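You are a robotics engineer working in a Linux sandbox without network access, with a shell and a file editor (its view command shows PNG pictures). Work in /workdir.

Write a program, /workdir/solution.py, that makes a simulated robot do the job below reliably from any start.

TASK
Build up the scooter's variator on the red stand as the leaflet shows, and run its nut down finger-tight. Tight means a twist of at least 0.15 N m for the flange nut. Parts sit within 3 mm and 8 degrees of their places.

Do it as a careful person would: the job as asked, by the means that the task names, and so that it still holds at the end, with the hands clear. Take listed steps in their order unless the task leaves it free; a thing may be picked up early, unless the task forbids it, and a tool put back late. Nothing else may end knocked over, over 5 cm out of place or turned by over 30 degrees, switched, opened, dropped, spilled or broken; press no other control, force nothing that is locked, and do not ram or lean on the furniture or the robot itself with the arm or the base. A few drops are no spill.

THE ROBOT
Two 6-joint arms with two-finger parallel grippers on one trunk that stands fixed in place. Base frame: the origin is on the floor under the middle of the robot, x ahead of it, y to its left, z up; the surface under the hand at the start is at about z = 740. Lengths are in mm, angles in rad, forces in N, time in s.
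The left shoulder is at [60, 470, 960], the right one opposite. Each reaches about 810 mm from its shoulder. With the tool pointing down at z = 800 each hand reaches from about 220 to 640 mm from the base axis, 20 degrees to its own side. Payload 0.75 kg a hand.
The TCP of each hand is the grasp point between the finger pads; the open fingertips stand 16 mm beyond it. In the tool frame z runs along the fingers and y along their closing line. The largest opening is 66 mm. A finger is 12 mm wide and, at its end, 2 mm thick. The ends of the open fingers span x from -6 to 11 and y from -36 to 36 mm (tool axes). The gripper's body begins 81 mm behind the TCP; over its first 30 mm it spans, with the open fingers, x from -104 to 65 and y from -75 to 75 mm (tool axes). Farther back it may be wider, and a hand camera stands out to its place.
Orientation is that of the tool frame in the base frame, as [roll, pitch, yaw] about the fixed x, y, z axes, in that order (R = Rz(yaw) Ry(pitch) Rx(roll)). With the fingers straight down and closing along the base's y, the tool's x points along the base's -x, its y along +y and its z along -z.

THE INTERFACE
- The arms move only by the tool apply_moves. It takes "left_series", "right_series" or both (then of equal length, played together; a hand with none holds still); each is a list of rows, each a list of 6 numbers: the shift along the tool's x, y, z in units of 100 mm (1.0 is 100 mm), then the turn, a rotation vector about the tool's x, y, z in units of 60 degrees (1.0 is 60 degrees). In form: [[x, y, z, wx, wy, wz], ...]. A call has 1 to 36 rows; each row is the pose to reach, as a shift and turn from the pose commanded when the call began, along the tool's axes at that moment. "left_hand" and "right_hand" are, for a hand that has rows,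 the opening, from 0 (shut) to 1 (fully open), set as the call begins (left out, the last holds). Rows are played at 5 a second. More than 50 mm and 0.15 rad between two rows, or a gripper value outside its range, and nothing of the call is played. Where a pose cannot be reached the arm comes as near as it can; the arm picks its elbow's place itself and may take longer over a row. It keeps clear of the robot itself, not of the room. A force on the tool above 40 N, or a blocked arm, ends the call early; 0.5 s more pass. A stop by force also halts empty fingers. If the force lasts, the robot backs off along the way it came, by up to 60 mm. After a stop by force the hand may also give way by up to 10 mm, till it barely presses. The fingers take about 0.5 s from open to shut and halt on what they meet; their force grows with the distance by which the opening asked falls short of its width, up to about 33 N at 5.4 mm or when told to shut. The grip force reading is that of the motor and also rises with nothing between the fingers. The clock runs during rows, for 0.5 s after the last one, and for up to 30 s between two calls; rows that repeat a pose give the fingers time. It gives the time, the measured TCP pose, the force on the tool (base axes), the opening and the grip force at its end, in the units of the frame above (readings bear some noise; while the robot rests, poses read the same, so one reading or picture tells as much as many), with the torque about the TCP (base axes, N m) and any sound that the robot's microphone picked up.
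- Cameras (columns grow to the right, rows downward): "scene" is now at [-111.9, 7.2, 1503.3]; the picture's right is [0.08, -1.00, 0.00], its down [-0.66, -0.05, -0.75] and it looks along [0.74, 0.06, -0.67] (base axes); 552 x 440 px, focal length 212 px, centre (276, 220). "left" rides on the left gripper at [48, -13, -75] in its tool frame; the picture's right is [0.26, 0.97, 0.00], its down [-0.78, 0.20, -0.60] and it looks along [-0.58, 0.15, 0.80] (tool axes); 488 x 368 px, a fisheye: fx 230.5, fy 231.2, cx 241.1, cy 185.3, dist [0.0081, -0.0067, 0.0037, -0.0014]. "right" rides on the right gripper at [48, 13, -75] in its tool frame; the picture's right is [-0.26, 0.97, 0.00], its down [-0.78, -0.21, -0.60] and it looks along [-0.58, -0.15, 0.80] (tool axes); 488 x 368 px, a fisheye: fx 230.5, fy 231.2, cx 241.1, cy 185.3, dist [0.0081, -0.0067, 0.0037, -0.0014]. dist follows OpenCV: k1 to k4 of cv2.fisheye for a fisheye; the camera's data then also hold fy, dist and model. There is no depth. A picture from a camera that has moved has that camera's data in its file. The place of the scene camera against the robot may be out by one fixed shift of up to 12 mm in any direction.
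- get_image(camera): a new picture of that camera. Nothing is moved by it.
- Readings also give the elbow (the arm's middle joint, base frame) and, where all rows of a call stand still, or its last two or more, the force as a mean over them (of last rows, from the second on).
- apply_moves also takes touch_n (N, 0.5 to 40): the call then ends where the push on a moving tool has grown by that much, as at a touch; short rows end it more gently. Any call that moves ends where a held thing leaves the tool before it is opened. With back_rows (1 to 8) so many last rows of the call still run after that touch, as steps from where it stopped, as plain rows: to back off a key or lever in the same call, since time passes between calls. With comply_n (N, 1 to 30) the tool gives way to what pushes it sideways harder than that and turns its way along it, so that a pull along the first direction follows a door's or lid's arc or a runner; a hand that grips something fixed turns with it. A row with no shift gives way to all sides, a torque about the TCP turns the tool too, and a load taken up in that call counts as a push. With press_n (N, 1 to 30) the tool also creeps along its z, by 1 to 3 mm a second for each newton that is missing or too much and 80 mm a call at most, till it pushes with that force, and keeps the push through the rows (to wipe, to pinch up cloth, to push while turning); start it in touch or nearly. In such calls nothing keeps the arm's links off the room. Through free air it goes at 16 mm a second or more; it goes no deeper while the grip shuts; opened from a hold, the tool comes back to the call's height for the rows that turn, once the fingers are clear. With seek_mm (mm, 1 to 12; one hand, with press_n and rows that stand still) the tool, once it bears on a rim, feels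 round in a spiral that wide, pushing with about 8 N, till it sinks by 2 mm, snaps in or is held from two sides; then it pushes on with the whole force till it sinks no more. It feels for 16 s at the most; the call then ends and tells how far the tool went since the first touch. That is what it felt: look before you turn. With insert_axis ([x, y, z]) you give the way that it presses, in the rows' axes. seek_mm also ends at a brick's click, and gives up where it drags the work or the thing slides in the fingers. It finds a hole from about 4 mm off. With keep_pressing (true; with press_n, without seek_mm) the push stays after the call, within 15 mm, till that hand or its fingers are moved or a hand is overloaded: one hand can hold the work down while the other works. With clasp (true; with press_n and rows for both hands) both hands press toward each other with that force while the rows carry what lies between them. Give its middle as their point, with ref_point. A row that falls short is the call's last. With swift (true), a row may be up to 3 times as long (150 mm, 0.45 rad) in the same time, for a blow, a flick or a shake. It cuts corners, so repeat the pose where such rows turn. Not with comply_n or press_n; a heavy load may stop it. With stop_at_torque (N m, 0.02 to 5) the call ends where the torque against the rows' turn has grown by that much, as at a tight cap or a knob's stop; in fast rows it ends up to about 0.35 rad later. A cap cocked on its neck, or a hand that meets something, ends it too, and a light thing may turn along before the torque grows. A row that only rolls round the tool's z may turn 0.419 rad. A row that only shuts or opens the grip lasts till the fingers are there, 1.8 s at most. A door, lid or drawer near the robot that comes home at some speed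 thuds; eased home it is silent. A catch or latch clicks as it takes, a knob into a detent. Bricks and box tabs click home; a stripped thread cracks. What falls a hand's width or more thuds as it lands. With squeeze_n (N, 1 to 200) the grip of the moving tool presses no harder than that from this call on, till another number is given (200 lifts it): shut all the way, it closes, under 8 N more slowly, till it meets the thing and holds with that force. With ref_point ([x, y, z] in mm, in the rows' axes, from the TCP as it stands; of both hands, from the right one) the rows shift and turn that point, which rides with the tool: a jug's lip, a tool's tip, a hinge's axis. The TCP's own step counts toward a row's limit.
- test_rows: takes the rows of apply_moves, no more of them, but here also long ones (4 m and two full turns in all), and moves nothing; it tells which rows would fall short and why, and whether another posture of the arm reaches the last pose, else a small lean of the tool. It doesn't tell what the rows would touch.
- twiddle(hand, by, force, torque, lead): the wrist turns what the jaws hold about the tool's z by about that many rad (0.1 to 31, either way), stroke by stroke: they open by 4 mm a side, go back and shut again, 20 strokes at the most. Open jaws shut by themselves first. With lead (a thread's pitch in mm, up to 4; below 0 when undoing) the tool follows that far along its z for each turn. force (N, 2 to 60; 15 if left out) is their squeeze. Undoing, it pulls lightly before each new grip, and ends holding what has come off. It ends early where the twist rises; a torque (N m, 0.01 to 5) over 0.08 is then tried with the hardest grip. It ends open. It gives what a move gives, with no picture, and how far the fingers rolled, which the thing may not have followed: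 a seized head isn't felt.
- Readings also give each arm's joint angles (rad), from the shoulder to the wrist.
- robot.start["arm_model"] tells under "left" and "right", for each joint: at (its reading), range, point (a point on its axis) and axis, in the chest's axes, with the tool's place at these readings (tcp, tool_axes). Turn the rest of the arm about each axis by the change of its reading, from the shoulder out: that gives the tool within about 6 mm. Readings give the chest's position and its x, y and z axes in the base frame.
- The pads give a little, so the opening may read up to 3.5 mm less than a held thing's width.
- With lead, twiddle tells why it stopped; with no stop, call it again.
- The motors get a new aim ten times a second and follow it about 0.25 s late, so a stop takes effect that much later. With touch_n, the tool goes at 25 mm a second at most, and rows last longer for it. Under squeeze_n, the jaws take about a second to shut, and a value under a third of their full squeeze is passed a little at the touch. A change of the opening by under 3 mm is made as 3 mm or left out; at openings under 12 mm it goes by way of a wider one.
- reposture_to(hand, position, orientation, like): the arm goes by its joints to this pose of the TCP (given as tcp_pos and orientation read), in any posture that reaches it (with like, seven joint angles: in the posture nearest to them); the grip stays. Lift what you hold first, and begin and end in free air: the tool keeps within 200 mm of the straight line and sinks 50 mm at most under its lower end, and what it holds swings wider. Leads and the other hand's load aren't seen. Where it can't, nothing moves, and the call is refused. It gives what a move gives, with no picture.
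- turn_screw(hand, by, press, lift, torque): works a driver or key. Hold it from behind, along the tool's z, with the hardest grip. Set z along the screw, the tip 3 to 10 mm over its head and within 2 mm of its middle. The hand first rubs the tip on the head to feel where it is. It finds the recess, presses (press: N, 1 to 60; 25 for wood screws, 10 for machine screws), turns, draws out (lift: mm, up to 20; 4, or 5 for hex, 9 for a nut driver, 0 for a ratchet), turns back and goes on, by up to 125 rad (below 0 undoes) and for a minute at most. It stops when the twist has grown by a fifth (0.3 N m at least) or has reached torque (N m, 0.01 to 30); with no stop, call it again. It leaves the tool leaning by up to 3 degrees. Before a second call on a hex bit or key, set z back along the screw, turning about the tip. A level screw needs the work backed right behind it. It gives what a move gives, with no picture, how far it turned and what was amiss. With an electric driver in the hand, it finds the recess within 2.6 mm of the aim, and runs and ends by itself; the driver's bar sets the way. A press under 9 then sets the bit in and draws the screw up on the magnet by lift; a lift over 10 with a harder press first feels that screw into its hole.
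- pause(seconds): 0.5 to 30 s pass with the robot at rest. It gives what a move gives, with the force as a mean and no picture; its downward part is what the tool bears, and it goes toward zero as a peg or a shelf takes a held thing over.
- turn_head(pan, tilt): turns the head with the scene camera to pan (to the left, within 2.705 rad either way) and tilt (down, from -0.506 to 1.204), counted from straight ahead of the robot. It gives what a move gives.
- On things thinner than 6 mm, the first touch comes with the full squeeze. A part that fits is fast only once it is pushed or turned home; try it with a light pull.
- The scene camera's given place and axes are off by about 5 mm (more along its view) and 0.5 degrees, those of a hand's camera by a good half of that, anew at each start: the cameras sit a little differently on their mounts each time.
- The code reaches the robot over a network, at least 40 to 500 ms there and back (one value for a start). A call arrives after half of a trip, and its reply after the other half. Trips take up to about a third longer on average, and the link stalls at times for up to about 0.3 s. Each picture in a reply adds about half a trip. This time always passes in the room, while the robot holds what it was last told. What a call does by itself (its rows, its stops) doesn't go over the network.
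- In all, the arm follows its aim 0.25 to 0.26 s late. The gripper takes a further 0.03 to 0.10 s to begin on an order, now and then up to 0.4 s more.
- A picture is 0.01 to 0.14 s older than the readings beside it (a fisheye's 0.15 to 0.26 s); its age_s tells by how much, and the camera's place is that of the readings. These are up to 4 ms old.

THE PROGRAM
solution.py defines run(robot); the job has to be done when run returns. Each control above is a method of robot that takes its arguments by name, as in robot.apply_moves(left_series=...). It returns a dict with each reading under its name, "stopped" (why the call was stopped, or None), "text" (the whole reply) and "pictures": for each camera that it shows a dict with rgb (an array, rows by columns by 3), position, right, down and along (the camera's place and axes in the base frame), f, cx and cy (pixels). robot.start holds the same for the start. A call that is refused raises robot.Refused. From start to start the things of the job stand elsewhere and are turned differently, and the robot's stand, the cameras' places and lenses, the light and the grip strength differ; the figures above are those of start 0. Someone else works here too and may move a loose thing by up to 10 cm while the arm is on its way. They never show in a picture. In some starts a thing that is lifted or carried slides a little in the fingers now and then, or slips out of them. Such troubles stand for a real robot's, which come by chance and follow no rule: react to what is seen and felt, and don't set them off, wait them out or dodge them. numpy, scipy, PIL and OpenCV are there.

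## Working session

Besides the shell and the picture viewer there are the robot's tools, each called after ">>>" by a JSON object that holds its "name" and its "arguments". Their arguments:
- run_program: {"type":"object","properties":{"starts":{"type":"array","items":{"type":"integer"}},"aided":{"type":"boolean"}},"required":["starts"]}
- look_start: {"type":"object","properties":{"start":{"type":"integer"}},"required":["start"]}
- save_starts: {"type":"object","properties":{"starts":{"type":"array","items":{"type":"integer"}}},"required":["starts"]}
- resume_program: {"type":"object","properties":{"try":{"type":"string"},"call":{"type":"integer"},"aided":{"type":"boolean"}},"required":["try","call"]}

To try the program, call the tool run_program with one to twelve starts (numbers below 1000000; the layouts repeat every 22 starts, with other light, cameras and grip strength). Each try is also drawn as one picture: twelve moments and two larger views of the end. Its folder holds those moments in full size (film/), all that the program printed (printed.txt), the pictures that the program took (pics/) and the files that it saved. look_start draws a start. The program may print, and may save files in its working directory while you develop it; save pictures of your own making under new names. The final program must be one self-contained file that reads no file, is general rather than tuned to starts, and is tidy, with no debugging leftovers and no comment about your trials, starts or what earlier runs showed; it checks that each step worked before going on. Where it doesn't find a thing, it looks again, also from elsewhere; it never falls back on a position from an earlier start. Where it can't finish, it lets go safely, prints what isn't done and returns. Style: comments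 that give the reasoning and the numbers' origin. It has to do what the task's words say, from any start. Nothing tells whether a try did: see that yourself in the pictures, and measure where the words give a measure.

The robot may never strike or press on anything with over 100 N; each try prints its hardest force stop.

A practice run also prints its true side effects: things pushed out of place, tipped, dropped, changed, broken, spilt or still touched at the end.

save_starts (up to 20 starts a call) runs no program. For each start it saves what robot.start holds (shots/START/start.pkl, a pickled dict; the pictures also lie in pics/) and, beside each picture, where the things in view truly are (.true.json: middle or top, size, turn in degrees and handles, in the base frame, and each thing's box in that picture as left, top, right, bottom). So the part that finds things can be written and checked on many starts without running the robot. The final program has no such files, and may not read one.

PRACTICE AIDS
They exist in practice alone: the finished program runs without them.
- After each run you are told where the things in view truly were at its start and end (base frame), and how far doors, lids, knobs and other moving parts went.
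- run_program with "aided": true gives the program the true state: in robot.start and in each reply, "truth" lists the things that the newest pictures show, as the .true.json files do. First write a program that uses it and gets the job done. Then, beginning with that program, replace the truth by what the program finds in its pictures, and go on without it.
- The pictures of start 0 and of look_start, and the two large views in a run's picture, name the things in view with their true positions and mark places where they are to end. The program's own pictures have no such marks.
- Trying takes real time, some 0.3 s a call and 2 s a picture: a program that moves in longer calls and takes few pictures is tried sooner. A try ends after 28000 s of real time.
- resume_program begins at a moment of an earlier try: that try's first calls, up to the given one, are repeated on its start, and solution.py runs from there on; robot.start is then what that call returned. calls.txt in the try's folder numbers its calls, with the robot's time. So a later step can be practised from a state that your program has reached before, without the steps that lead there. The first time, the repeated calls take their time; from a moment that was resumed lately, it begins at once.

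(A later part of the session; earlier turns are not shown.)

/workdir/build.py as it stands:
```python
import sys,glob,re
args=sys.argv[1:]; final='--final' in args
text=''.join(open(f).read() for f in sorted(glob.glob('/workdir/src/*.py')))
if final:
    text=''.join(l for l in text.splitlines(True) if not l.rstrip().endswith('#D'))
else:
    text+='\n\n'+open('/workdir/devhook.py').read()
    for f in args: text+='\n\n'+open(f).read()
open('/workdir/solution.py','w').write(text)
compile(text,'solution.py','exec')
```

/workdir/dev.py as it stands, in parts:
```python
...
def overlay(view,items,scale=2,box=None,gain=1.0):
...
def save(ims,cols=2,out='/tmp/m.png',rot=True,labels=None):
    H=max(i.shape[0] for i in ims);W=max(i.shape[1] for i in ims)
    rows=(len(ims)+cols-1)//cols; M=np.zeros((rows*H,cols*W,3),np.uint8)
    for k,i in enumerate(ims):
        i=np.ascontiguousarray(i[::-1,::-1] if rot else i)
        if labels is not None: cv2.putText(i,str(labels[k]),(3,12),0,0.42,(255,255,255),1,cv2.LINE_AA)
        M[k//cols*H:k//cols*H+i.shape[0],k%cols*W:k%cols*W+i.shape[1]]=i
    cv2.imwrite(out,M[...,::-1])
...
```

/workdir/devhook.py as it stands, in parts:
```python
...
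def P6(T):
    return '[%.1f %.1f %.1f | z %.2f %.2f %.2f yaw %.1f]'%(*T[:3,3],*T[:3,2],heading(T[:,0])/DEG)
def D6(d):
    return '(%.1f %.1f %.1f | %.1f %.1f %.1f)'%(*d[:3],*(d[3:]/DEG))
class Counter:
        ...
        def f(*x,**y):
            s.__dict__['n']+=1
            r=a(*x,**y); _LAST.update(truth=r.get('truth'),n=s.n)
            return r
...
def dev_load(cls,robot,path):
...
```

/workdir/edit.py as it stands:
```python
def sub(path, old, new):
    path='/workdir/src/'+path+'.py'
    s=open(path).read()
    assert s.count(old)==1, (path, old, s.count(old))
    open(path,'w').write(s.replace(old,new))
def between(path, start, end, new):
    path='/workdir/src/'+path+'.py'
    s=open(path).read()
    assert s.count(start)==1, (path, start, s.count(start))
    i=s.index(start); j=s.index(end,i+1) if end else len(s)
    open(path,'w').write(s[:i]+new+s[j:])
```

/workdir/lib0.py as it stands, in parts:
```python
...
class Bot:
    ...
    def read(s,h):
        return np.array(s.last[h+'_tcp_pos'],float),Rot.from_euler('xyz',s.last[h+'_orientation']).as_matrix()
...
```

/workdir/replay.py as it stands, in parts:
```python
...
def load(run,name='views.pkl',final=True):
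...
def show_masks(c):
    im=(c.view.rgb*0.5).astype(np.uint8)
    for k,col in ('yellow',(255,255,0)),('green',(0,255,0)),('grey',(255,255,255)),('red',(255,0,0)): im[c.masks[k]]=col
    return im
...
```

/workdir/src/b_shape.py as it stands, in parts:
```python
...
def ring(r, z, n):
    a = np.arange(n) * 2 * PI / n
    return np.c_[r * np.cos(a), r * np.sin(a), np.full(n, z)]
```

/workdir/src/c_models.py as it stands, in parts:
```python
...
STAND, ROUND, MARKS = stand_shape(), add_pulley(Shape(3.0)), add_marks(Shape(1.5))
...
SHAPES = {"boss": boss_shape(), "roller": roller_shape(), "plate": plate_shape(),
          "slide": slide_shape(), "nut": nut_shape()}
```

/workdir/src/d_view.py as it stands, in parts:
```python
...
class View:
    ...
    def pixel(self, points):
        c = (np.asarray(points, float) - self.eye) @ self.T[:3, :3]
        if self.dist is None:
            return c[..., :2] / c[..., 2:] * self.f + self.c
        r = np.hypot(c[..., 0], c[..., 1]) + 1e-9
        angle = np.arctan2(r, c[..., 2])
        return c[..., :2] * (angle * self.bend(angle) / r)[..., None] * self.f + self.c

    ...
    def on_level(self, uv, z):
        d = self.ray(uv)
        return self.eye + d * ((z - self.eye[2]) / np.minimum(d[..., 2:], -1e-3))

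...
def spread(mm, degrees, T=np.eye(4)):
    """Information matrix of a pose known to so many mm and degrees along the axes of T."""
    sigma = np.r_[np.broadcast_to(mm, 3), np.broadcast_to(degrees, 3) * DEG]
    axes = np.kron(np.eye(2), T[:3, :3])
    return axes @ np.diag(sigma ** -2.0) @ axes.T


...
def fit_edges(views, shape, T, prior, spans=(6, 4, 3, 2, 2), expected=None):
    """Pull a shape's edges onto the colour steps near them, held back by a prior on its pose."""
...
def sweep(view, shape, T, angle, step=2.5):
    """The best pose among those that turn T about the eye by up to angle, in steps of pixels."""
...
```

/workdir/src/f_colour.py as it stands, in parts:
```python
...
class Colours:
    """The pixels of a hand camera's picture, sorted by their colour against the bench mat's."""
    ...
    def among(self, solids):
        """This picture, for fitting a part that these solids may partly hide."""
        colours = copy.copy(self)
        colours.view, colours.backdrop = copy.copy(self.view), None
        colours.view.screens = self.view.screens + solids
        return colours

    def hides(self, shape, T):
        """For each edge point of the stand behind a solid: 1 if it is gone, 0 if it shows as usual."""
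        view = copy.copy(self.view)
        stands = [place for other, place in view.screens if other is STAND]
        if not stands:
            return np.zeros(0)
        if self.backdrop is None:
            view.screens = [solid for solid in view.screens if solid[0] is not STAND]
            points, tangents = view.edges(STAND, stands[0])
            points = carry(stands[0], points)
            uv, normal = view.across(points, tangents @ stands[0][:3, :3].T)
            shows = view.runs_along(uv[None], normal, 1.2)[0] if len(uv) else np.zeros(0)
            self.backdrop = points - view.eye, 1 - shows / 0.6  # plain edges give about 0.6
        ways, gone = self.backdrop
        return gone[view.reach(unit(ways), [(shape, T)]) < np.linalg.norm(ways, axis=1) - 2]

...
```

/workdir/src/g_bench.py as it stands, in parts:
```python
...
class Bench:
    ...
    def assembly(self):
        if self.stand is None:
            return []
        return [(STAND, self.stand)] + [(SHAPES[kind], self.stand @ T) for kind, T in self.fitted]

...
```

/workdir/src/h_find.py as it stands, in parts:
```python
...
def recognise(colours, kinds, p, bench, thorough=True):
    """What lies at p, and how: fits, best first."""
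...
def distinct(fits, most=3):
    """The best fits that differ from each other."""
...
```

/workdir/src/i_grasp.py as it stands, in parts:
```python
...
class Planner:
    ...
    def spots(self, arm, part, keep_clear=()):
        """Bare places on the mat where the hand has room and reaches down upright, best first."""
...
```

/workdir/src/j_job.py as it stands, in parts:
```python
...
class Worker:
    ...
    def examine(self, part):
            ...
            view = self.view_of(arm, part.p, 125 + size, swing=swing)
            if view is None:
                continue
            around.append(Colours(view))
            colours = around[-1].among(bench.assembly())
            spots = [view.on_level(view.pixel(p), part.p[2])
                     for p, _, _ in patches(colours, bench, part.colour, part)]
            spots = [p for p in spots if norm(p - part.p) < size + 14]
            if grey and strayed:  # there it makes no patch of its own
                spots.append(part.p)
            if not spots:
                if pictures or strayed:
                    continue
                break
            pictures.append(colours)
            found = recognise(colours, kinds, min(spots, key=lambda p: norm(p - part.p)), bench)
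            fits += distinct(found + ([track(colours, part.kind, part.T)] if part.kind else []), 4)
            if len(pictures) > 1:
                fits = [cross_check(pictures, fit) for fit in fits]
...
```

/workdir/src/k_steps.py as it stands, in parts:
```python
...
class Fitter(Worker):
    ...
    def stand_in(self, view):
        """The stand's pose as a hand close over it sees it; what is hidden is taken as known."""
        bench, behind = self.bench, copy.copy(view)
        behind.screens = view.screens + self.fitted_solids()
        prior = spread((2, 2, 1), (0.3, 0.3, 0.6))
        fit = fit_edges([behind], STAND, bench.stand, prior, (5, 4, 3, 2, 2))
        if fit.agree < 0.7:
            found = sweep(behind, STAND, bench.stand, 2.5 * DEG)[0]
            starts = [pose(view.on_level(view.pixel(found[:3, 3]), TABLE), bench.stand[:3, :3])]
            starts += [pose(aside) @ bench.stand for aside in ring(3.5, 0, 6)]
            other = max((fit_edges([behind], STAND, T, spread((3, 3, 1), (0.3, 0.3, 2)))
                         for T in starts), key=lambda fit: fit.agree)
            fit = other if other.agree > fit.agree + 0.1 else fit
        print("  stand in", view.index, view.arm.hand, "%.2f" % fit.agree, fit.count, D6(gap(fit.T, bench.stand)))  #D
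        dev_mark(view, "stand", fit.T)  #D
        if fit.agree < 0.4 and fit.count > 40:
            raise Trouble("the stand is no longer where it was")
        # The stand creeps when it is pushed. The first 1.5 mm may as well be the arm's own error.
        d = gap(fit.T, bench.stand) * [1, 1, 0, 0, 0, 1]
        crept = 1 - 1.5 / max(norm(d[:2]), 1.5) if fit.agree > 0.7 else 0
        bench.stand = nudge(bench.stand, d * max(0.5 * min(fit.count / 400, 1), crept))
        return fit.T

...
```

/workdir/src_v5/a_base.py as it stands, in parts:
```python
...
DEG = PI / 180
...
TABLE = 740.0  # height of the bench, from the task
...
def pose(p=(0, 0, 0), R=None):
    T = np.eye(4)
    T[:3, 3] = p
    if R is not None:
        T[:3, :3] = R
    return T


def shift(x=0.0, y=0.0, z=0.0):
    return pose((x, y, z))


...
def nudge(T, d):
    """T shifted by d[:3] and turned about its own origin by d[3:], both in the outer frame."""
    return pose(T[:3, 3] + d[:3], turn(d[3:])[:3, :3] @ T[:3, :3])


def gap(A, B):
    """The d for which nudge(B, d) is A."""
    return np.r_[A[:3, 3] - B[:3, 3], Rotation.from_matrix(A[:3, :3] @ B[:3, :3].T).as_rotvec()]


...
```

```bash
cd /workdir && cat src/i_grasp.py src/g_bench.py
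```

```text
# ---------------------------------------------------------------- choosing grasps

PAD = np.array([3.0, 0, 11])  # the spot of the pads that is laid on a part (tool frame)
# Where each part belongs, in the stand's frame.
SEATS = {"boss": [shift(z=33)],
         "roller": [T @ shift(33.7, 0, 41) @ rx(PI / 2) for T in CHANNELS],
         "plate": [T @ shift(z=59) for T in RIBS],
         "slide": [T @ shift(50, 0, 57.3) for T in RIBS],
         "nut": [shift(z=72)]}
# How far the tool may lean (degrees) as it builds a part in, and how high over the seat it starts.
LEAN = {"boss": 21, "roller": 36, "plate": 11, "slide": 11, "nut": 3}
ENTRY = {"boss": 78, "roller": 30, "plate": 38, "slide": 18, "nut": 25}


def lean(T):
    return np.arccos(np.clip(-T[2, 2], -1, 1)) / DEG


def pinches(kind):
    """Closing direction, point between the pads, width, and whether it serves to build in."""
    x, y, z = np.eye(3)
    across = ring(1, 0, 24)[:12]
    return {"boss": [(a, h * z, 22, h != 0) for a in across for h in (12, 0, -12)],
            "roller": [(z, 0 * z, 15, True)] + [(a, 0 * z, 20, False) for a in across],
            "plate": [(a, 3.5 * z, 30, True) for a in across],
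            "nut": [(a, 2.2 * z, 19, True) for a in across[2::4]]
            + [(a, 2.2 * z, 21.8, False) for a in across[::4]],
            "slide": [(y, 5 * z, 20, True), (x, 2 * z, 12, False), (z, 0 * z, 18.8, False)],
            "stand": [(a, 50 * z, 12, False) for a in across]}[kind]


class Grasp:
    """The tool's pose T in the part's frame, and the part's width there."""

    def __init__(self, T, width, builds, rough=False):
        self.T, self.width, self.builds, self.rough = T, width, builds, rough
        self.seen = False  # whether the last picture showed the part in the fingers that way

    def holds(self, opening):
        """Whether fingers that halted at this opening have the part; the pads give up to 3.5 mm."""
        return (8 if self.rough else self.width - 4.5) < opening < self.width + 2.5

    def moved(self, T):
        return Grasp(self.T @ T, self.width, self.builds, self.rough)


@functools.lru_cache(None)
def grasps(kind):
    found = []
    for closing, point, width, builds in pinches(kind):
        first = -UP if closing[2] == 0 else np.array([1.0, 0, 0])
        for y, angle in itertools.product((closing, -closing), range(0, 360, 5)):
            T = pose(point, np.c_[np.cross(y, first), y, first]) @ ry(angle * DEG)
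            # The nut has to lie on the tool's axis, which is what the wrist turns about.
            T = T @ pose(-PAD * [kind != "nut", 1, 1])
            # The boss is built in by the end that is nearer to the hand.
            found.append(Grasp(T, width, builds and (kind != "boss" or T[2, 2] * point[2] < 0)))
    return found


def rough_grasps(kind, T):
    """Grasps that take no notice of a part's faces: good enough to bring it to a better place."""
    corners = SHAPES[kind].corners @ T[:3, :3].T
    found = []
    for yaw, slant, angle in itertools.product(range(0, 360, 15), (0, -14, 14), range(-50, 51, 10)):
        R = rz(yaw * DEG) @ rx(slant * DEG) @ ry(angle * DEG) @ DOWN
        width = np.ptp(corners @ R[:3, 1])
        if width < 45:
            found.append(Grasp(inv(T) @ pose(T[:3, 3]) @ R @ pose(-PAD), width, False, True))
    return found


def turns_needed(kind, up):
    """How many quarter turns a part with this direction up is from the way it goes in."""
    if SYMMETRY[kind] == 0:
        up = np.array([norm(up[:2]), 0, abs(up[2])])
    return max(RESTS[kind], key=lambda rest: unit(rest[0]) @ up)[1] if kind != "nut" else \
        round(np.arccos(np.clip(up[2], -1, 1)) / (PI / 2))


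def posture_cost(arm, T, lift):
    """The awkwardness of a tool pose that is also needed so much higher; inf if out of reach."""
    q = arm.joints(T, 0.03)
    if q is None or arm.joints(shift(z=lift) @ T) is None:
        return np.inf
    wrist = T[:3, 3] - WRIST * T[:3, 2]
    if norm((wrist - SHOULDER[arm.hand])[:2]) < 190:  # the arm would fold onto itself
        return np.inf
    spare = np.minimum(q - LOWEST, HIGHEST - q)
    return 40 * np.maximum(0.3 - spare, 0).sum() + 1.5 * abs(q[5])


def room_cost(room):
    """Under 2.5 mm of room costs more and more; a little less than none is a mere brush."""
    return 3 * max(2.5 - room, 0) ** 2 if room > -4 else np.inf


class Planner:
    """Chooses how to take a part, and where it then goes: to its seat, or to a better place."""

    def __init__(self, bench, arms):
        self.bench, self.arms = bench, arms
        self.shunned = []  # places where a part could not be set down

    def free_seats(self, kind):
        return [T for T in SEATS[kind]
                if all(norm((T - taken)[:3, 3]) > 15 for taken in self.bench.seats(kind))]

    def seating(self, arm, kind, grasp, solids):
        """The cost of building a part in with this grasp, and its best pose on the stand."""
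        options = []
        for seat, spin in itertools.product(self.free_seats(kind), lookalikes(kind)):
            T = self.bench.stand @ seat @ spin @ grasp.T
            if lean(T) < LEAN[kind]:
                cost = posture_cost(arm, T, ENTRY[kind]) + 0.5 * lean(T)
                options.append((cost, seat @ spin, T))
        best = np.inf, None
        for cost, seat, T in sorted(options, key=lambda option: option[0]):
            if cost >= best[0]:
                break
            cost += room_cost(self.bench.clearance(shift(z=2.5) @ T, grasp.width + 4, solids))
            best = min(best, (cost, seat), key=lambda option: option[0])
        return best

    def spots(self, arm, part, keep_clear=()):
        """Bare places on the mat where the hand has room and reaches down upright, best first."""
        size = SHAPES[part.kind].radius
        others = [(T[:2, 3], 95 if shape is STAND else shape.radius)
                  for shape, T in self.bench.solids(part)[len(self.bench.fixtures):]]
        others += [(p, 95) for p in keep_clear] + [(p, 10) for p in self.shunned]
        found = []
        for x, y in itertools.product(range(290, 480, 15), range(120, 470, 15)):
            p = np.array([x, arm.side * y, TABLE])
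            if norm((p - SHOULDER[arm.hand])[:2]) < 530 and x - size > 245 \
                    and self.bench.floor(p + ring(size + 15, 0, 16)).max() == TABLE:
                room = min([norm(p[:2] - other) - r - size for other, r in others] + [70])
                if room > 22:
                    found.append((0.1 * abs(x - 330) + 0.04 * abs(y - 270) - 0.6 * room, p))
        found.sort(key=lambda item: item[0])
        apart = []
        for _, p in found:
            if len(apart) < 5 and all(norm(p - other) > 40 for other in apart):
                apart.append(p)
        return apart

    def layings(self, kind, grasp):
        """Attitudes in which this grasp can set a part down: cost, turns left, attitude."""
        closing, approach = grasp.T[:3, 1], grasp.T[:3, 2]
        ups = [unit(up) for up, _ in RESTS[kind]]
        if kind in ("boss", "roller", "nut"):  # these lie on any side
            side = np.cross(closing, UP) if abs(closing[2]) < 0.7 else approach * [1, 1, 0]
            ups = [UP, -UP, unit(side), -unit(side)]
        for up in ups:
            if abs(up @ closing) < 0.26 and up @ approach < -0.45:
                R = upright(up)
                angle = lean(R @ grasp.T)
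                # Let go up to 12 degrees askew, a part rights itself, and the hand leans less.
                for less in (0, 6, 12) if angle > 25 else (0,):
                    tipped = turn(unit(np.cross((R @ grasp.T)[:3, 2], -UP)) * less * DEG) @ R
                    yield 0.3 * angle + 0.6 * less, turns_needed(kind, up), tipped

    def laying(self, arm, part, grasp, spots, solids):
        """The cost of setting a part down with this grasp, and its best pose on the mat."""
        best = np.inf, None
        for cost, turns, R in sorted(self.layings(part.kind, grasp), key=lambda o: o[0] + 100 * o[1]):
            height = UP * foot(SHAPES[part.kind], R)
            for (rank, p), yaw in itertools.product(enumerate(spots), range(0, 360, 20)):
                T = pose(p + height) @ rz(yaw * DEG) @ R
                total = cost + 100 * turns + 2 * rank
                if total < best[0]:
                    total += posture_cost(arm, T @ grasp.T, 35)
                if total < best[0] and turns == 1 and SYMMETRY[part.kind]:
                    # The grasp that is to stand it up will have to lean in from its top.
                    onward = pose(T[:3, 3]) @ rz(heading(T[:, 2])) @ ry(50 * DEG) @ DOWN
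                    total += sum(min(posture_cost(arm, onward @ rz(a), 30), 20) for a in (0, PI))
                if total < best[0]:
                    total += room_cost(self.bench.clearance(T @ grasp.T, grasp.width + 10, solids))
                best = min(best, (total, T), key=lambda option: option[0])
        return best

    def picks(self, T, choice):
        """The grasps of a part at T that an arm reaches, cheapest first."""
        found = []
        for grasp in choice:
            tool = T @ grasp.T
            slant = np.arcsin(min(abs(tool[2, 1]), 1)) / DEG
            if lean(tool) < 56 and slant < 46:
                for arm in self.arms:
                    cost = posture_cost(arm, tool, 30) + 0.3 * lean(tool) + 0.6 * slant
                    if cost < np.inf and arm.joints(tool @ shift(z=-30)) is not None:
                        found.append((cost, arm, grasp))
        return sorted(found, key=lambda item: item[0])

    def fit_in(self, T, grasp, solids):
        """The cost of getting the fingers round a part, the grasp as it fits, and the opening."""
        best = np.inf, None, None
        for back, play in itertools.product((0, 1.5, 3), (12, 7)):
            cost = 2.5 * back + 12 - play
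            if cost < best[0]:
                shorter = grasp.moved(shift(z=-back))
                cost += room_cost(min(self.bench.clearance(T @ shorter.T @ shift(z=-away),
                                                           grasp.width + play, solids)
                                      for away in (0, 15)))
                best = min(best, (cost, shorter, grasp.width + play), key=lambda option: option[0])
        return best

    def plan(self, part, build=True, keep_clear=()):
        """Arm, grasp, opening, and whether the part can go straight to its seat; or None."""
        kind, solids = part.kind, self.bench.solids(part)
        spots = {arm: self.spots(arm, part, keep_clear) for arm in self.arms}
        best, picks = (np.inf, None), self.picks(part.T, grasps(kind))
        # A detour by the mat costs 60, and 100 more for each turn that is left after it.
        for way, extra in ("direct", 0), ("by the mat", 60), ("rough", 110):
            direct = way == "direct"
            if extra >= best[0] or direct and not (build and turns_needed(kind, part.T[2, :3]) == 0):
                continue
            if way == "rough":
                picks = self.picks(part.T, rough_grasps(kind, part.T))
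            for cost, arm, grasp in picks:
                if direct and not grasp.builds:
                    continue
                cost += extra + 25 * sum(part.like_a_miss(part.T @ grasp.T))
                least = 0 if direct else min(
                    [c + 100 * left for c, left, _ in self.layings(kind, grasp)] + [np.inf])
                if cost + least >= best[0]:
                    continue
                more, grasp, opening = self.fit_in(part.T, grasp, solids)
                if cost + more + least >= best[0]:
                    continue
                if direct:
                    more += self.seating(arm, kind, grasp, solids)[0]
                else:
                    more += self.laying(arm, part, grasp, spots[arm], solids)[0]
                best = min(best, (cost + more, (arm, grasp, opening, direct)), key=lambda o: o[0])
        print("plan %s cost %.0f" % (part.kind, best[0]), best[1] and (best[1][0].hand, round(best[1][1].width, 1), "lean %.0f" % lean(part.T @ best[1][1].T), round(best[1][2]), best[1][3], "rough" * best[1][1].rough))  #D
        return best[1]


# ---------------------------------------------------------------- the bench and what is on it

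BOARD = TABLE + 9  # top of the two parts boards
CLOTH = TABLE + 45  # folds of the duster
CELL = 3.0
GRID = np.mgrid[170:800:CELL, -600:600:CELL].transpose(1, 2, 0)
COLOUR = {"boss": "grey", "plate": "grey", "roller": "yellow", "nut": "yellow", "slide": "green"}
LUMP = Shape(3.0)  # stands in for a small thing that has not been looked at closely
LUMP.tube(0, 14, -12, 12)


class Part:
    def __init__(self, colour, T, kind=None):
        self.colour, self.T, self.kind = colour, T, kind
        self.failures = self.laid = 0
        self.misses = []  # tool poses at which the fingers shut and did not get it

    @property
    def p(self):
        return self.T[:3, 3]

    @property
    def solid(self):
        return SHAPES.get(self.kind, LUMP), self.T

    def like_a_miss(self, tool):
        """For each miss, whether this grasp comes and closes within 20 degrees of it."""
        return [tool[:3, 2] @ T[:3, 2] > 0.94 and abs(tool[:3, 1] @ T[:3, 1]) > 0.94
                for T in self.misses]


@functools.lru_cache(None)
def gripper_points(opening):
    """Points on the gripper (tool frame) and the room each needs beyond the fingertips'."""
    points = []
    for back in 0, 2, 4.5, 8, 12, 17, 24, 32, 41, 51, 62, 77:
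        xs = np.linspace(-1.2 - 0.36 * back, 8.5 + 0.21 * back + 6 * (back > 55), 5)
        ys = opening / 2 + np.linspace(0.08 * back, min(2.8 + 0.42 * back, 27), 3)
        points += itertools.product(xs, np.r_[ys, -ys], [15.7 - back])
    # The body as the task gives it, the camera in front of it and the wrist behind it.
    points += itertools.product(np.linspace(-104, 65, 13), np.linspace(-75, 75, 11), [-81])
    points += itertools.product(np.linspace(-104, 65, 7), np.linspace(-75, 75, 7), [-111])
    points += itertools.product((35, 48, 61), (-28, -14, 0, 14, 28), [-68])
    points = np.r_[np.array(points), ring(50, -140, 16), ring(50, -175, 16)]
    return points, np.clip((8 - points[:, 2]) / 20, 0, 4)


class Bench:
    def __init__(self):
        self.stand = None
        self.fitted = []  # (kind, pose in the stand's frame) of what is already built in
        self.parts = []
        self.heights = np.full(GRID.shape[:2], TABLE)
        self.fixtures = []  # the leaflet, once it is seen
        self.decoys = []  # places where something looked like a steel part only from afar

    def floor(self, points):
        cell = np.round((np.asarray(points)[..., :2] - GRID[0, 0]) / CELL).astype(int)
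        cell = np.clip(cell, 0, np.array(self.heights.shape) - 1)
        return self.heights[cell[..., 0], cell[..., 1]]

    def from_stud(self, p):
        return np.inf if self.stand is None else norm((p - self.stand[:3, 3])[:2])

    def at_stand(self, part):
        """Whether a loose part may be lying on the pulley or leaning against it."""
        return bool(self.from_stud(part.p) < RIM + part.solid[0].radius - 6)

    def seats(self, kind):
        return [T for other, T in self.fitted if other == kind]

    def floors(self, p, radius):
        """The levels that a thing at p may be resting on."""
        if self.from_stud(p) < RIM:  # the plate, or else the pulley's floor and its walls
            return TABLE + np.array([55.5] if self.seats("plate") else [31, 38])
        levels = np.minimum(self.floor(p + ring(radius, 0, 12)), BOARD)
        on_foot = self.stand is not None and np.abs(carry(inv(self.stand), p)[:2]).max() < 70
        return np.unique(np.r_[levels, [TABLE + 11] * bool(on_foot)])

    def assembly(self):
        if self.stand is None:
            return []
        return [(STAND, self.stand)] + [(SHAPES[kind], self.stand @ T) for kind, T in self.fitted]

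    def solids(self, but=None):
        return self.fixtures + self.assembly() + [p.solid for p in self.parts if p is not but]

    def room(self, points, margins, solids):
        """The least distance of some points from everything, less their margins."""
        floor = self.floor(points)
        # Pegs and rails stand up to 8 mm over the boards; only fingertips are let that low.
        room = points[:, 2] - floor - 2 * margins * (floor == BOARD)
        for shape, T in solids:
            near = np.flatnonzero(((points - T[:3, 3]) ** 2).sum(1) < (shape.radius + 25) ** 2)
            if len(near):
                room[near] = np.minimum(room[near], shape.distance(carry(inv(T), points[near])))
        return (room - margins).min()

    def clearance(self, tool, opening, solids=None, held=None):
        points, margins = gripper_points(round(opening))
        if held:
            corners = carry(held[1], held[0].corners)
            points, margins = np.r_[points, corners], np.r_[margins, np.zeros(len(corners))]
        return self.room(carry(tool, points), margins, self.solids() if solids is None else solids)

    def chart(self, pictures):
        """Map the boards and the duster from pictures sorted by colour."""
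        cells = np.dstack([GRID, np.full(GRID.shape[:2], BOARD)])
        mat, wood, cloth = np.zeros((3, *GRID.shape[:2]))
        for colours in pictures:
            view = colours.view
            uv = view.pixel(cells).astype(np.float32)
            near = np.linalg.norm(cells - view.eye, axis=-1) < 420
            free = ~colours.covered(self.fixtures + self.assembly(), 2)
            yellow = np.zeros_like(free)
            for _, area, pixels in colours.blobs(colours.masks["yellow"], BOARD):
                if area > 1800:  # more than three rollers side by side
                    yellow |= pixels
            for votes, mask in (mat, colours.mat), (wood, colours.wood), (cloth, yellow):
                votes += near * cv2.remap((mask & free).astype(np.uint8), uv, None, cv2.INTER_NEAREST)
        self.heights[:] = TABLE
        for votes, height in (wood - mat - cloth, BOARD), (cloth - mat - wood, CLOTH):
            mask = ndimage.binary_opening(votes > 0, iterations=2).astype(np.uint8)
            for outline in cv2.findContours(mask, cv2.RETR_EXTERNAL, cv2.CHAIN_APPROX_SIMPLE)[0]:
                # Parts leave holes in a board's picture, but a board is convex.
                outline = cv2.convexHull(outline) if height == BOARD else outline
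                if cv2.contourArea(outline) * CELL ** 2 > 1500:
                    cv2.fillPoly(self.heights, [outline], height)

    def find_leaflet(self, pictures):
        """The leaflet stands on the front edge of the one large pale patch behind the stand."""
        edge = []
        for colours in pictures:
            paper = colours.masks["grey"] & (colours.light > 1.0) & ~colours.covered(self.assembly(), 3)
            for _, area, pixels in colours.blobs(ndimage.binary_opening(paper, iterations=2), TABLE):
                x, y, _ = colours.view.on_level(np.argwhere(pixels)[:, ::-1], TABLE).T
                for strip in range(-450, 450, 10):
                    near = x[(np.abs(y - strip) < 5) & (x > 560) & (x < 850)]
                    if area > 20000 and len(near) > 5:
                        edge.append((near.min(), strip))
        if len(edge) < 20:
            return

        def on_line(angle):
            ahead = np.array(edge) @ [np.cos(angle), np.sin(angle)]
            near = np.abs(ahead - ahead[:, None]) < 4
            return near[near.sum(1).argmax()]

        angle = max(np.radians(np.arange(-15, 15.1, 0.5)), key=lambda a: on_line(a).sum())
        x, y = (np.array(edge)[on_line(angle)] @ rz(angle)[:2, :2]).T
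        leaflet = Shape(3.0)  # it leans back by more than 1 in 4
        leaflet.block([(back, end, z) for end in (y.min() - 5, y.max() + 5)
                       for back, z in ((0, 0), (75, 300), (190, 0))])
        # Its lowest strip is in shadow, so it begins some 4 mm before its pale patch does.
        self.fixtures = [(leaflet, rz(angle) @ shift(np.median(x) - 4, 0, TABLE))]
        print("leaflet", angle / DEG, np.median(x), y.min(), y.max())  #D

    def in_bounds(self, p):
        return (GRID[0, 0, 0] < p[0] < 780 and abs(p[1]) < 540
                and (self.floor(p + ring(8, 0, 6)) < CLOTH).all())
```

```bash
cd /workdir && cat > t58.py <<'E'
exec(open('/workdir/replay.py').read())
arms,V=load('032_start148')
ims=[];lab=[]
for i in (0,1,6,7,51,67):
    if i==0:
        pass
    c=Colours(V[i])
    m=show_masks(c); m[c.glare&c.open]=(m[c.glare&c.open]*0.5+np.array([0,0,120])).astype(np.uint8)
    if i in (51,67):
        ims+= [V[i].rgb.astype(np.uint8),m]; lab+=[i,i]
save(ims,2,labels=lab)
E
python3 t58.py
```

```text
(no output)
```

View /tmp/m.png

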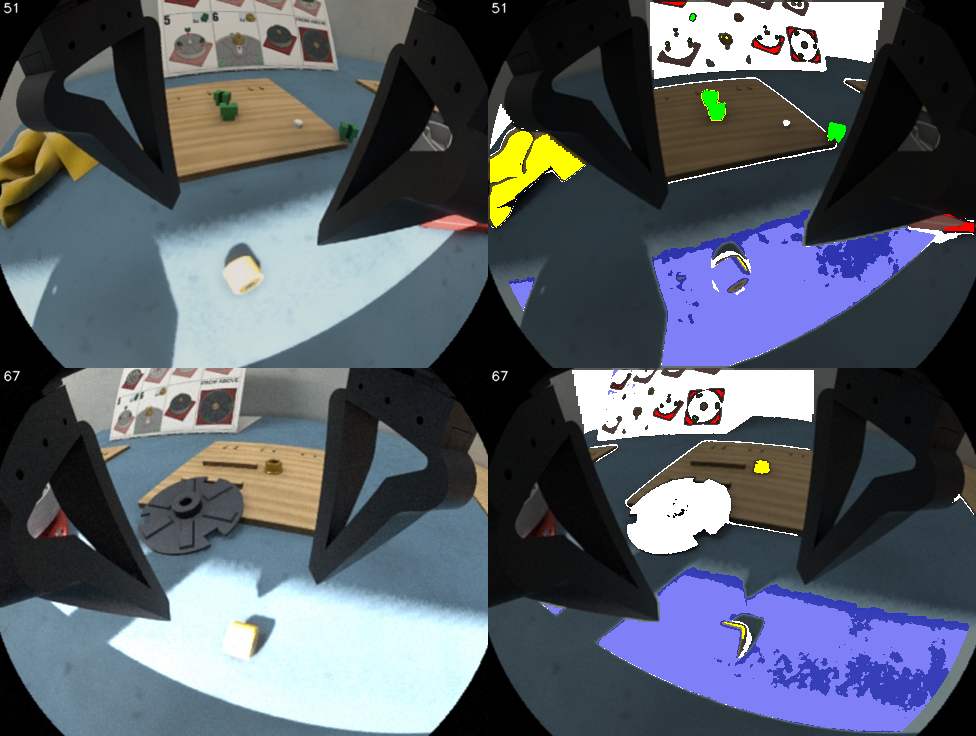

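```bash
cd /workdir && cat > t58.py <<'E'
exec(open('/workdir/replay.py').read())
arms,V=load('032_start148')
class R:
    start={}
w=dev_load(Fitter,R(),'runs/032_start148/roller4.ck')
ims=[]
for i,p in (51,(334.2,269.6,750.7)),(67,(319.9,-300.1,750.2)):
    c=Colours(V[i]).among(w.bench.assembly())
    fits=distinct(recognise(c,['roller','nut'],np.array(p),w.bench),4)
    print([(f.kind,'%.2f %.2f'%(f.score,f.agree),P6(f.T)) for f in fits])
    ims.append(overlay(V[i],[(SHAPES[fits[0].kind],fits[0].T)],4,(V[i].pixel(fits[0].T[:3,3]),50)))
save(ims,2)
E
python3 t58.py
```

```text
[('roller', '0.63 0.74', '[334.4 271.1 751.0 | z -0.99 -0.17 0.01 yaw -14.7]'), ('roller', '0.33 0.40', '[335.5 270.9 750.0 | z 0.50 -0.87 0.00 yaw -152.9]'), ('roller', '0.26 0.32', '[335.6 270.8 747.3 | z -0.01 -0.01 1.00 yaw 0.1]'), ('nut', '0.23 0.30', '[332.8 271.2 753.3 | z -0.97 -0.09 0.22 yaw -84.6]')]
[('roller', '0.55 0.63', '[314.6 -298.7 755.5 | z -0.13 0.96 0.26 yaw -86.4]'), ('roller', '0.54 0.58', '[316.8 -299.1 750.8 | z 0.09 -1.00 -0.03 yaw -53.9]'), ('roller', '0.36 0.40', '[316.5 -298.4 750.1 | z -1.00 -0.04 0.04 yaw -18.3]'), ('roller', '0.35 0.47', '[314.8 -301.4 754.5 | z -0.43 0.04 0.90 yaw -24.6]')]
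```

View /tmp/m.png

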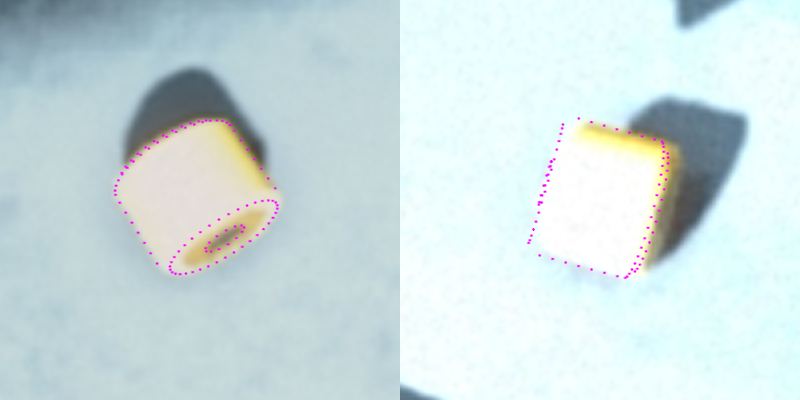

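```bash
cd /workdir && cat > /tmp/e.py <<'E'
exec(open('/workdir/edit.py').read())
sub('j_job','''            if grey and strayed:  # there it makes no patch of its own
                spots.append(part.p)
''','''            if grey and strayed or colours.dazzled(part.p):  # there it makes no patch of its own
                spots.append(part.p)
''')
sub('f_colour','''    def hides(self, shape, T):''','''    def dazzled(self, p):
        """Whether a small thing at p lies in a patch of sunlight."""
        u, v = self.view.pixel(p + ring(12, 0, 12)).T
        return ndimage.map_coordinates(self.glare, [v, u], order=0).mean() > 0.3

    def hides(self, shape, T):''')
E
python3 /tmp/e.py; for r in runs/03[0-2]_*; do echo == $r; grep -E -B1 "^  nut [0-9]|stroke" $r/printed.txt | grep -vE "^--|torque grew" | awk '/stand in/{s=$5" "$9} /^  nut/{printf "[%s | %s %s] ", s, $2, $5} /stroke/{printf "%s ", $NF}END{print ""}'; done
```

```text
== runs/030_start119

== runs/030_start120

== runs/030_start121

== runs/030_start124

== runs/031_start141
[0.86 0.5 | 0.70 80.1] False [0.88 0.2 | 0.67 79.5] False [0.85 0.2 | 0.73 78.3] False [0.87 0.4 | 0.67 77.4] False [0.88 0.4 | 0.59 76.3] False [0.89 0.3 | 0.61 74.8] False [0.84 0.5 | 0.64 74.0] True [0.89 0.0 | 0.64 73.4] True [0.87 0.2 | 0.39 73.6] 
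== runs/031_start142

== runs/031_start143
[0.95 -0.0 | 0.72 79.9] False [0.95 -0.0 | 0.72 79.2] False [0.92 -0.1 | 0.66 78.5] False [0.92 -0.2 | 0.72 76.9] False [0.95 -0.2 | 0.69 76.0] False [0.95 -0.1 | 0.69 75.0] False [0.96 -0.4 | 0.74 73.8] True [0.92 -0.0 | 0.62 73.3] True [0.92 -0.2 | 0.65 73.5] 
== runs/031_start146
[0.88 1.2 | 0.65 80.6] False [0.90 1.0 | 0.67 79.9] False [0.90 0.9 | 0.69 78.7] False [0.86 1.1 | 0.65 77.4] False [0.90 1.0 | 0.63 76.2] False [0.91 1.1 | 0.67 75.0] False [0.88 1.1 | 0.62 73.9] True [0.86 1.2 | 0.69 73.6] True [0.86 0.8 | 0.40 73.9] 
== runs/031_start148

== runs/031_start151

== runs/032_start142
[0.93 1.4 | 0.71 80.3] False [0.91 1.3 | 0.68 79.1] False [0.92 1.3 | 0.73 78.0] False [0.91 1.3 | 0.73 77.2] False [0.92 1.5 | 0.73 76.2] False [0.92 1.1 | 0.68 75.3] False [0.95 1.2 | 0.69 74.0] True [0.70 -0.9 | 0.68 76.1] True [0.91 1.1 | 0.59 73.7] True [0.76 0.4 | 0.46 74.7] 
== runs/032_start148

== runs/032_start151
[0.94 0.5 | 0.68 80.1] False [0.96 0.5 | 0.74 79.3] False [0.94 0.4 | 0.77 78.1] False [0.94 0.4 | 0.78 76.8] False [0.96 0.6 | 0.71 76.1] False [0.76 -1.6 | 0.72 77.0] False [0.74 -1.6 | 0.66 76.2] True [0.87 0.3 | 0.73 73.6] True [0.86 0.5 | 0.44 73.3] 
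== runs/032_start152
[0.93 0.7 | 0.75 80.1] False [0.89 0.8 | 0.67 79.3] False [0.88 0.7 | 0.67 78.6] False [0.89 0.9 | 0.68 77.0] False [0.89 0.3 | 0.66 76.5] False [0.90 1.0 | 0.69 74.9] False [0.88 0.6 | 0.67 74.2] True [0.88 1.1 | 0.44 73.2] True [0.84 1.0 | 0.37 73.4] 
== runs/032_start153
[0.92 1.2 | 0.74 80.0] False [0.92 0.9 | 0.69 79.1] False [0.90 0.8 | 0.74 77.9] False [0.91 1.2 | 0.71 77.0] False [0.73 -0.5 | 0.73 77.8] False [0.95 1.3 | 0.70 74.8] False [0.75 -0.7 | 0.63 75.2] True [0.83 1.0 | 0.44 73.3] True [0.85 1.2 | 0.43 73.5] 
```

```bash
cd /workdir && cat > t59.py <<'E'
exec(open('/workdir/replay.py').read())
import re
class R:
    start={}
for run in '032_start151','032_start153','032_start142':
    arms,V=load(run)
    w=dev_load(Fitter,R(),'runs/%s/slide3.ck'%run)
    w.bench.fitted.append(('nut',shift(z=72)))
    L=open('/workdir/runs/%s/printed.txt'%run).read().splitlines()
    for i,l in enumerate(L):
        if l.startswith('  nut ') :
            m=L[i-1].split()
            if float(m[4])<0.8:
                v=V[int(m[2])]; print(L[i-1])
                v.T=v.T0
                # the stand as it was believed
                seen=v.T@[T for k,T,_ in v.marks if k=='stand'][0]
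                d=np.array([float(x.strip('()')) for x in m[6:9]+m[10:13]]); d[3:]*=DEG
                known=nudge(seen,-d)
                behind=copy.copy(v); behind.screens=v.screens+[(SHAPES[k],known@T) for k,T in w.bench.fitted]
                prior = spread((2, 2, 1), (0.3, 0.3, 0.6))
                fit = fit_edges([behind], STAND, known, prior, (5, 4, 3, 2, 2)); print(' first %.2f'%fit.agree,D6(gap(fit.T,known)))
                found = sweep(behind, STAND, known, 2.5 * DEG)[0]
                starts = [pose(v.on_level(v.pixel(found[:3, 3]), TABLE), known[:3, :3])]
                starts += [pose(aside) @ known for aside in ring(3.5, 0, 6)]
                for T in starts:
                    f=fit_edges([behind], STAND, T, spread((3, 3, 1), (0.3, 0.3, 2))); print('   %.2f'%f.agree,D6(gap(f.T,known)))
E
python3 t59.py
```

```text
  stand in 120 right 0.76 225 (0.5 -1.1 -1.6 | 0.5 -0.2 0.0)
 first 0.77 (0.5 -1.1 -1.6 | 0.5 -0.2 -0.0)
   0.96 (-0.1 -1.7 0.4 | 0.1 0.2 -0.2)
   0.38 (2.9 -0.4 0.2 | -0.0 0.0 0.9)
   0.40 (1.3 1.5 0.9 | 0.1 0.0 -1.3)
   0.42 (-1.5 1.2 0.1 | -0.0 0.0 -0.7)
   0.39 (-2.6 0.1 0.1 | 0.1 -0.1 -0.3)
   0.72 (-1.9 -3.2 -1.7 | -0.1 -0.3 -2.2)
   0.73 (0.2 -2.5 -0.5 | -0.3 0.4 -0.3)
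  stand in 121 right 0.74 233 (0.2 -1.3 -1.6 | 0.5 -0.1 -0.1)
 first 0.74 (0.2 -1.3 -1.6 | 0.5 -0.1 -0.1)
   0.95 (-0.3 -1.8 0.3 | 0.2 0.2 -0.2)
   0.40 (2.9 -1.0 0.2 | -0.0 -0.1 -1.2)
   0.30 (1.6 3.0 -0.3 | -0.0 0.0 -0.9)
   0.37 (-1.6 1.5 0.2 | -0.2 -0.1 -0.5)
   0.42 (-2.7 -0.3 0.4 | 0.0 -0.1 -0.3)
   0.78 (-1.2 -2.3 -0.6 | -0.3 0.1 -0.7)
   0.75 (-0.1 -2.8 -0.7 | -0.4 0.5 0.5)
  stand in 151 right 0.73 231 (0.5 -0.7 -0.5 | 0.4 -0.3 -0.1)
 first 0.73 (0.5 -0.7 -0.5 | 0.4 -0.3 -0.1)
   0.92 (0.0 -1.1 1.2 | 0.2 0.0 -0.2)
   0.47 (3.3 -0.7 1.0 | -0.0 -0.1 -0.1)
   0.40 (0.9 1.7 1.1 | -0.1 0.1 -0.7)
   0.41 (-1.3 1.7 0.6 | -0.2 -0.3 -0.4)
   0.40 (-3.8 -0.5 -0.0 | -0.0 -0.1 0.6)
   0.63 (-2.0 -3.1 -1.1 | 0.3 0.0 -2.3)
   0.55 (0.8 -3.5 -1.2 | -0.2 0.1 -0.3)
  stand in 153 right 0.75 226 (-0.2 -1.7 -0.7 | 0.4 -0.2 -0.0)
 first 0.75 (-0.2 -1.7 -0.7 | 0.4 -0.2 0.0)
   0.74 (-1.1 -2.7 0.3 | -0.4 -0.4 -1.0)
   0.40 (2.5 -1.2 0.5 | -0.1 -0.1 -1.1)
   0.31 (1.3 2.9 0.8 | -0.0 0.1 -0.5)
   0.31 (-1.9 2.3 0.2 | 0.0 0.0 -0.3)
   0.43 (-3.1 -0.1 0.9 | -0.1 -0.1 -0.4)
   0.94 (-0.7 -2.1 1.0 | 0.1 0.1 -0.1)
   0.92 (-0.7 -2.1 1.0 | 0.1 0.1 -0.1)
  stand in 153 right 0.70 217 (0.1 -1.3 -0.9 | 0.5 0.3 -0.2)
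 first 0.70 (0.1 -1.3 -0.9 | 0.5 0.3 -0.2)
   0.89 (0.1 -2.1 1.3 | 0.2 0.1 -0.2)
   0.38 (2.9 -0.2 0.8 | -0.0 0.1 1.5)
   0.48 (1.1 1.1 0.5 | -0.0 0.1 -0.2)
   0.31 (-1.4 2.3 -0.2 | -0.0 -0.0 -0.2)
   0.48 (-2.6 -0.8 1.0 | -0.0 0.1 0.1)
   0.89 (0.1 -2.1 1.3 | 0.2 0.1 -0.2)
   0.88 (0.2 -2.2 1.2 | 0.0 0.0 -0.4)
  stand in 155 right 0.76 214 (-0.9 -1.1 0.4 | 0.4 0.5 -0.2)
 first 0.67 (-0.4 -1.3 -0.2 | 0.2 0.1 0.3)
   0.87 (-0.3 -1.7 1.3 | 0.2 0.0 0.0)
   0.35 (2.9 -0.5 -0.2 | 0.0 -0.2 -0.6)
   0.45 (0.8 1.8 -1.3 | -0.1 0.0 0.5)
   0.41 (-1.5 2.8 -0.7 | -0.0 0.0 -0.3)
   0.60 (-2.7 -0.6 -0.7 | 0.0 -0.2 0.2)
   0.56 (-1.6 -3.1 -0.3 | 0.3 0.2 -0.2)
   0.74 (-0.1 -2.1 0.3 | -0.1 -0.1 -0.2)
```

```bash
cd /workdir && cat > /tmp/e.py <<'E'
exec(open('/workdir/edit.py').read())
sub('k_steps','''        if fit.agree < 0.7:
            found = sweep(behind''','''        if fit.agree < 0.8:  # it may have caught on the wrong one of the pulley's many rings
            found = sweep(behind''')
E
python3 /tmp/e.py; python3 build.py
```

```text
(no output)
```

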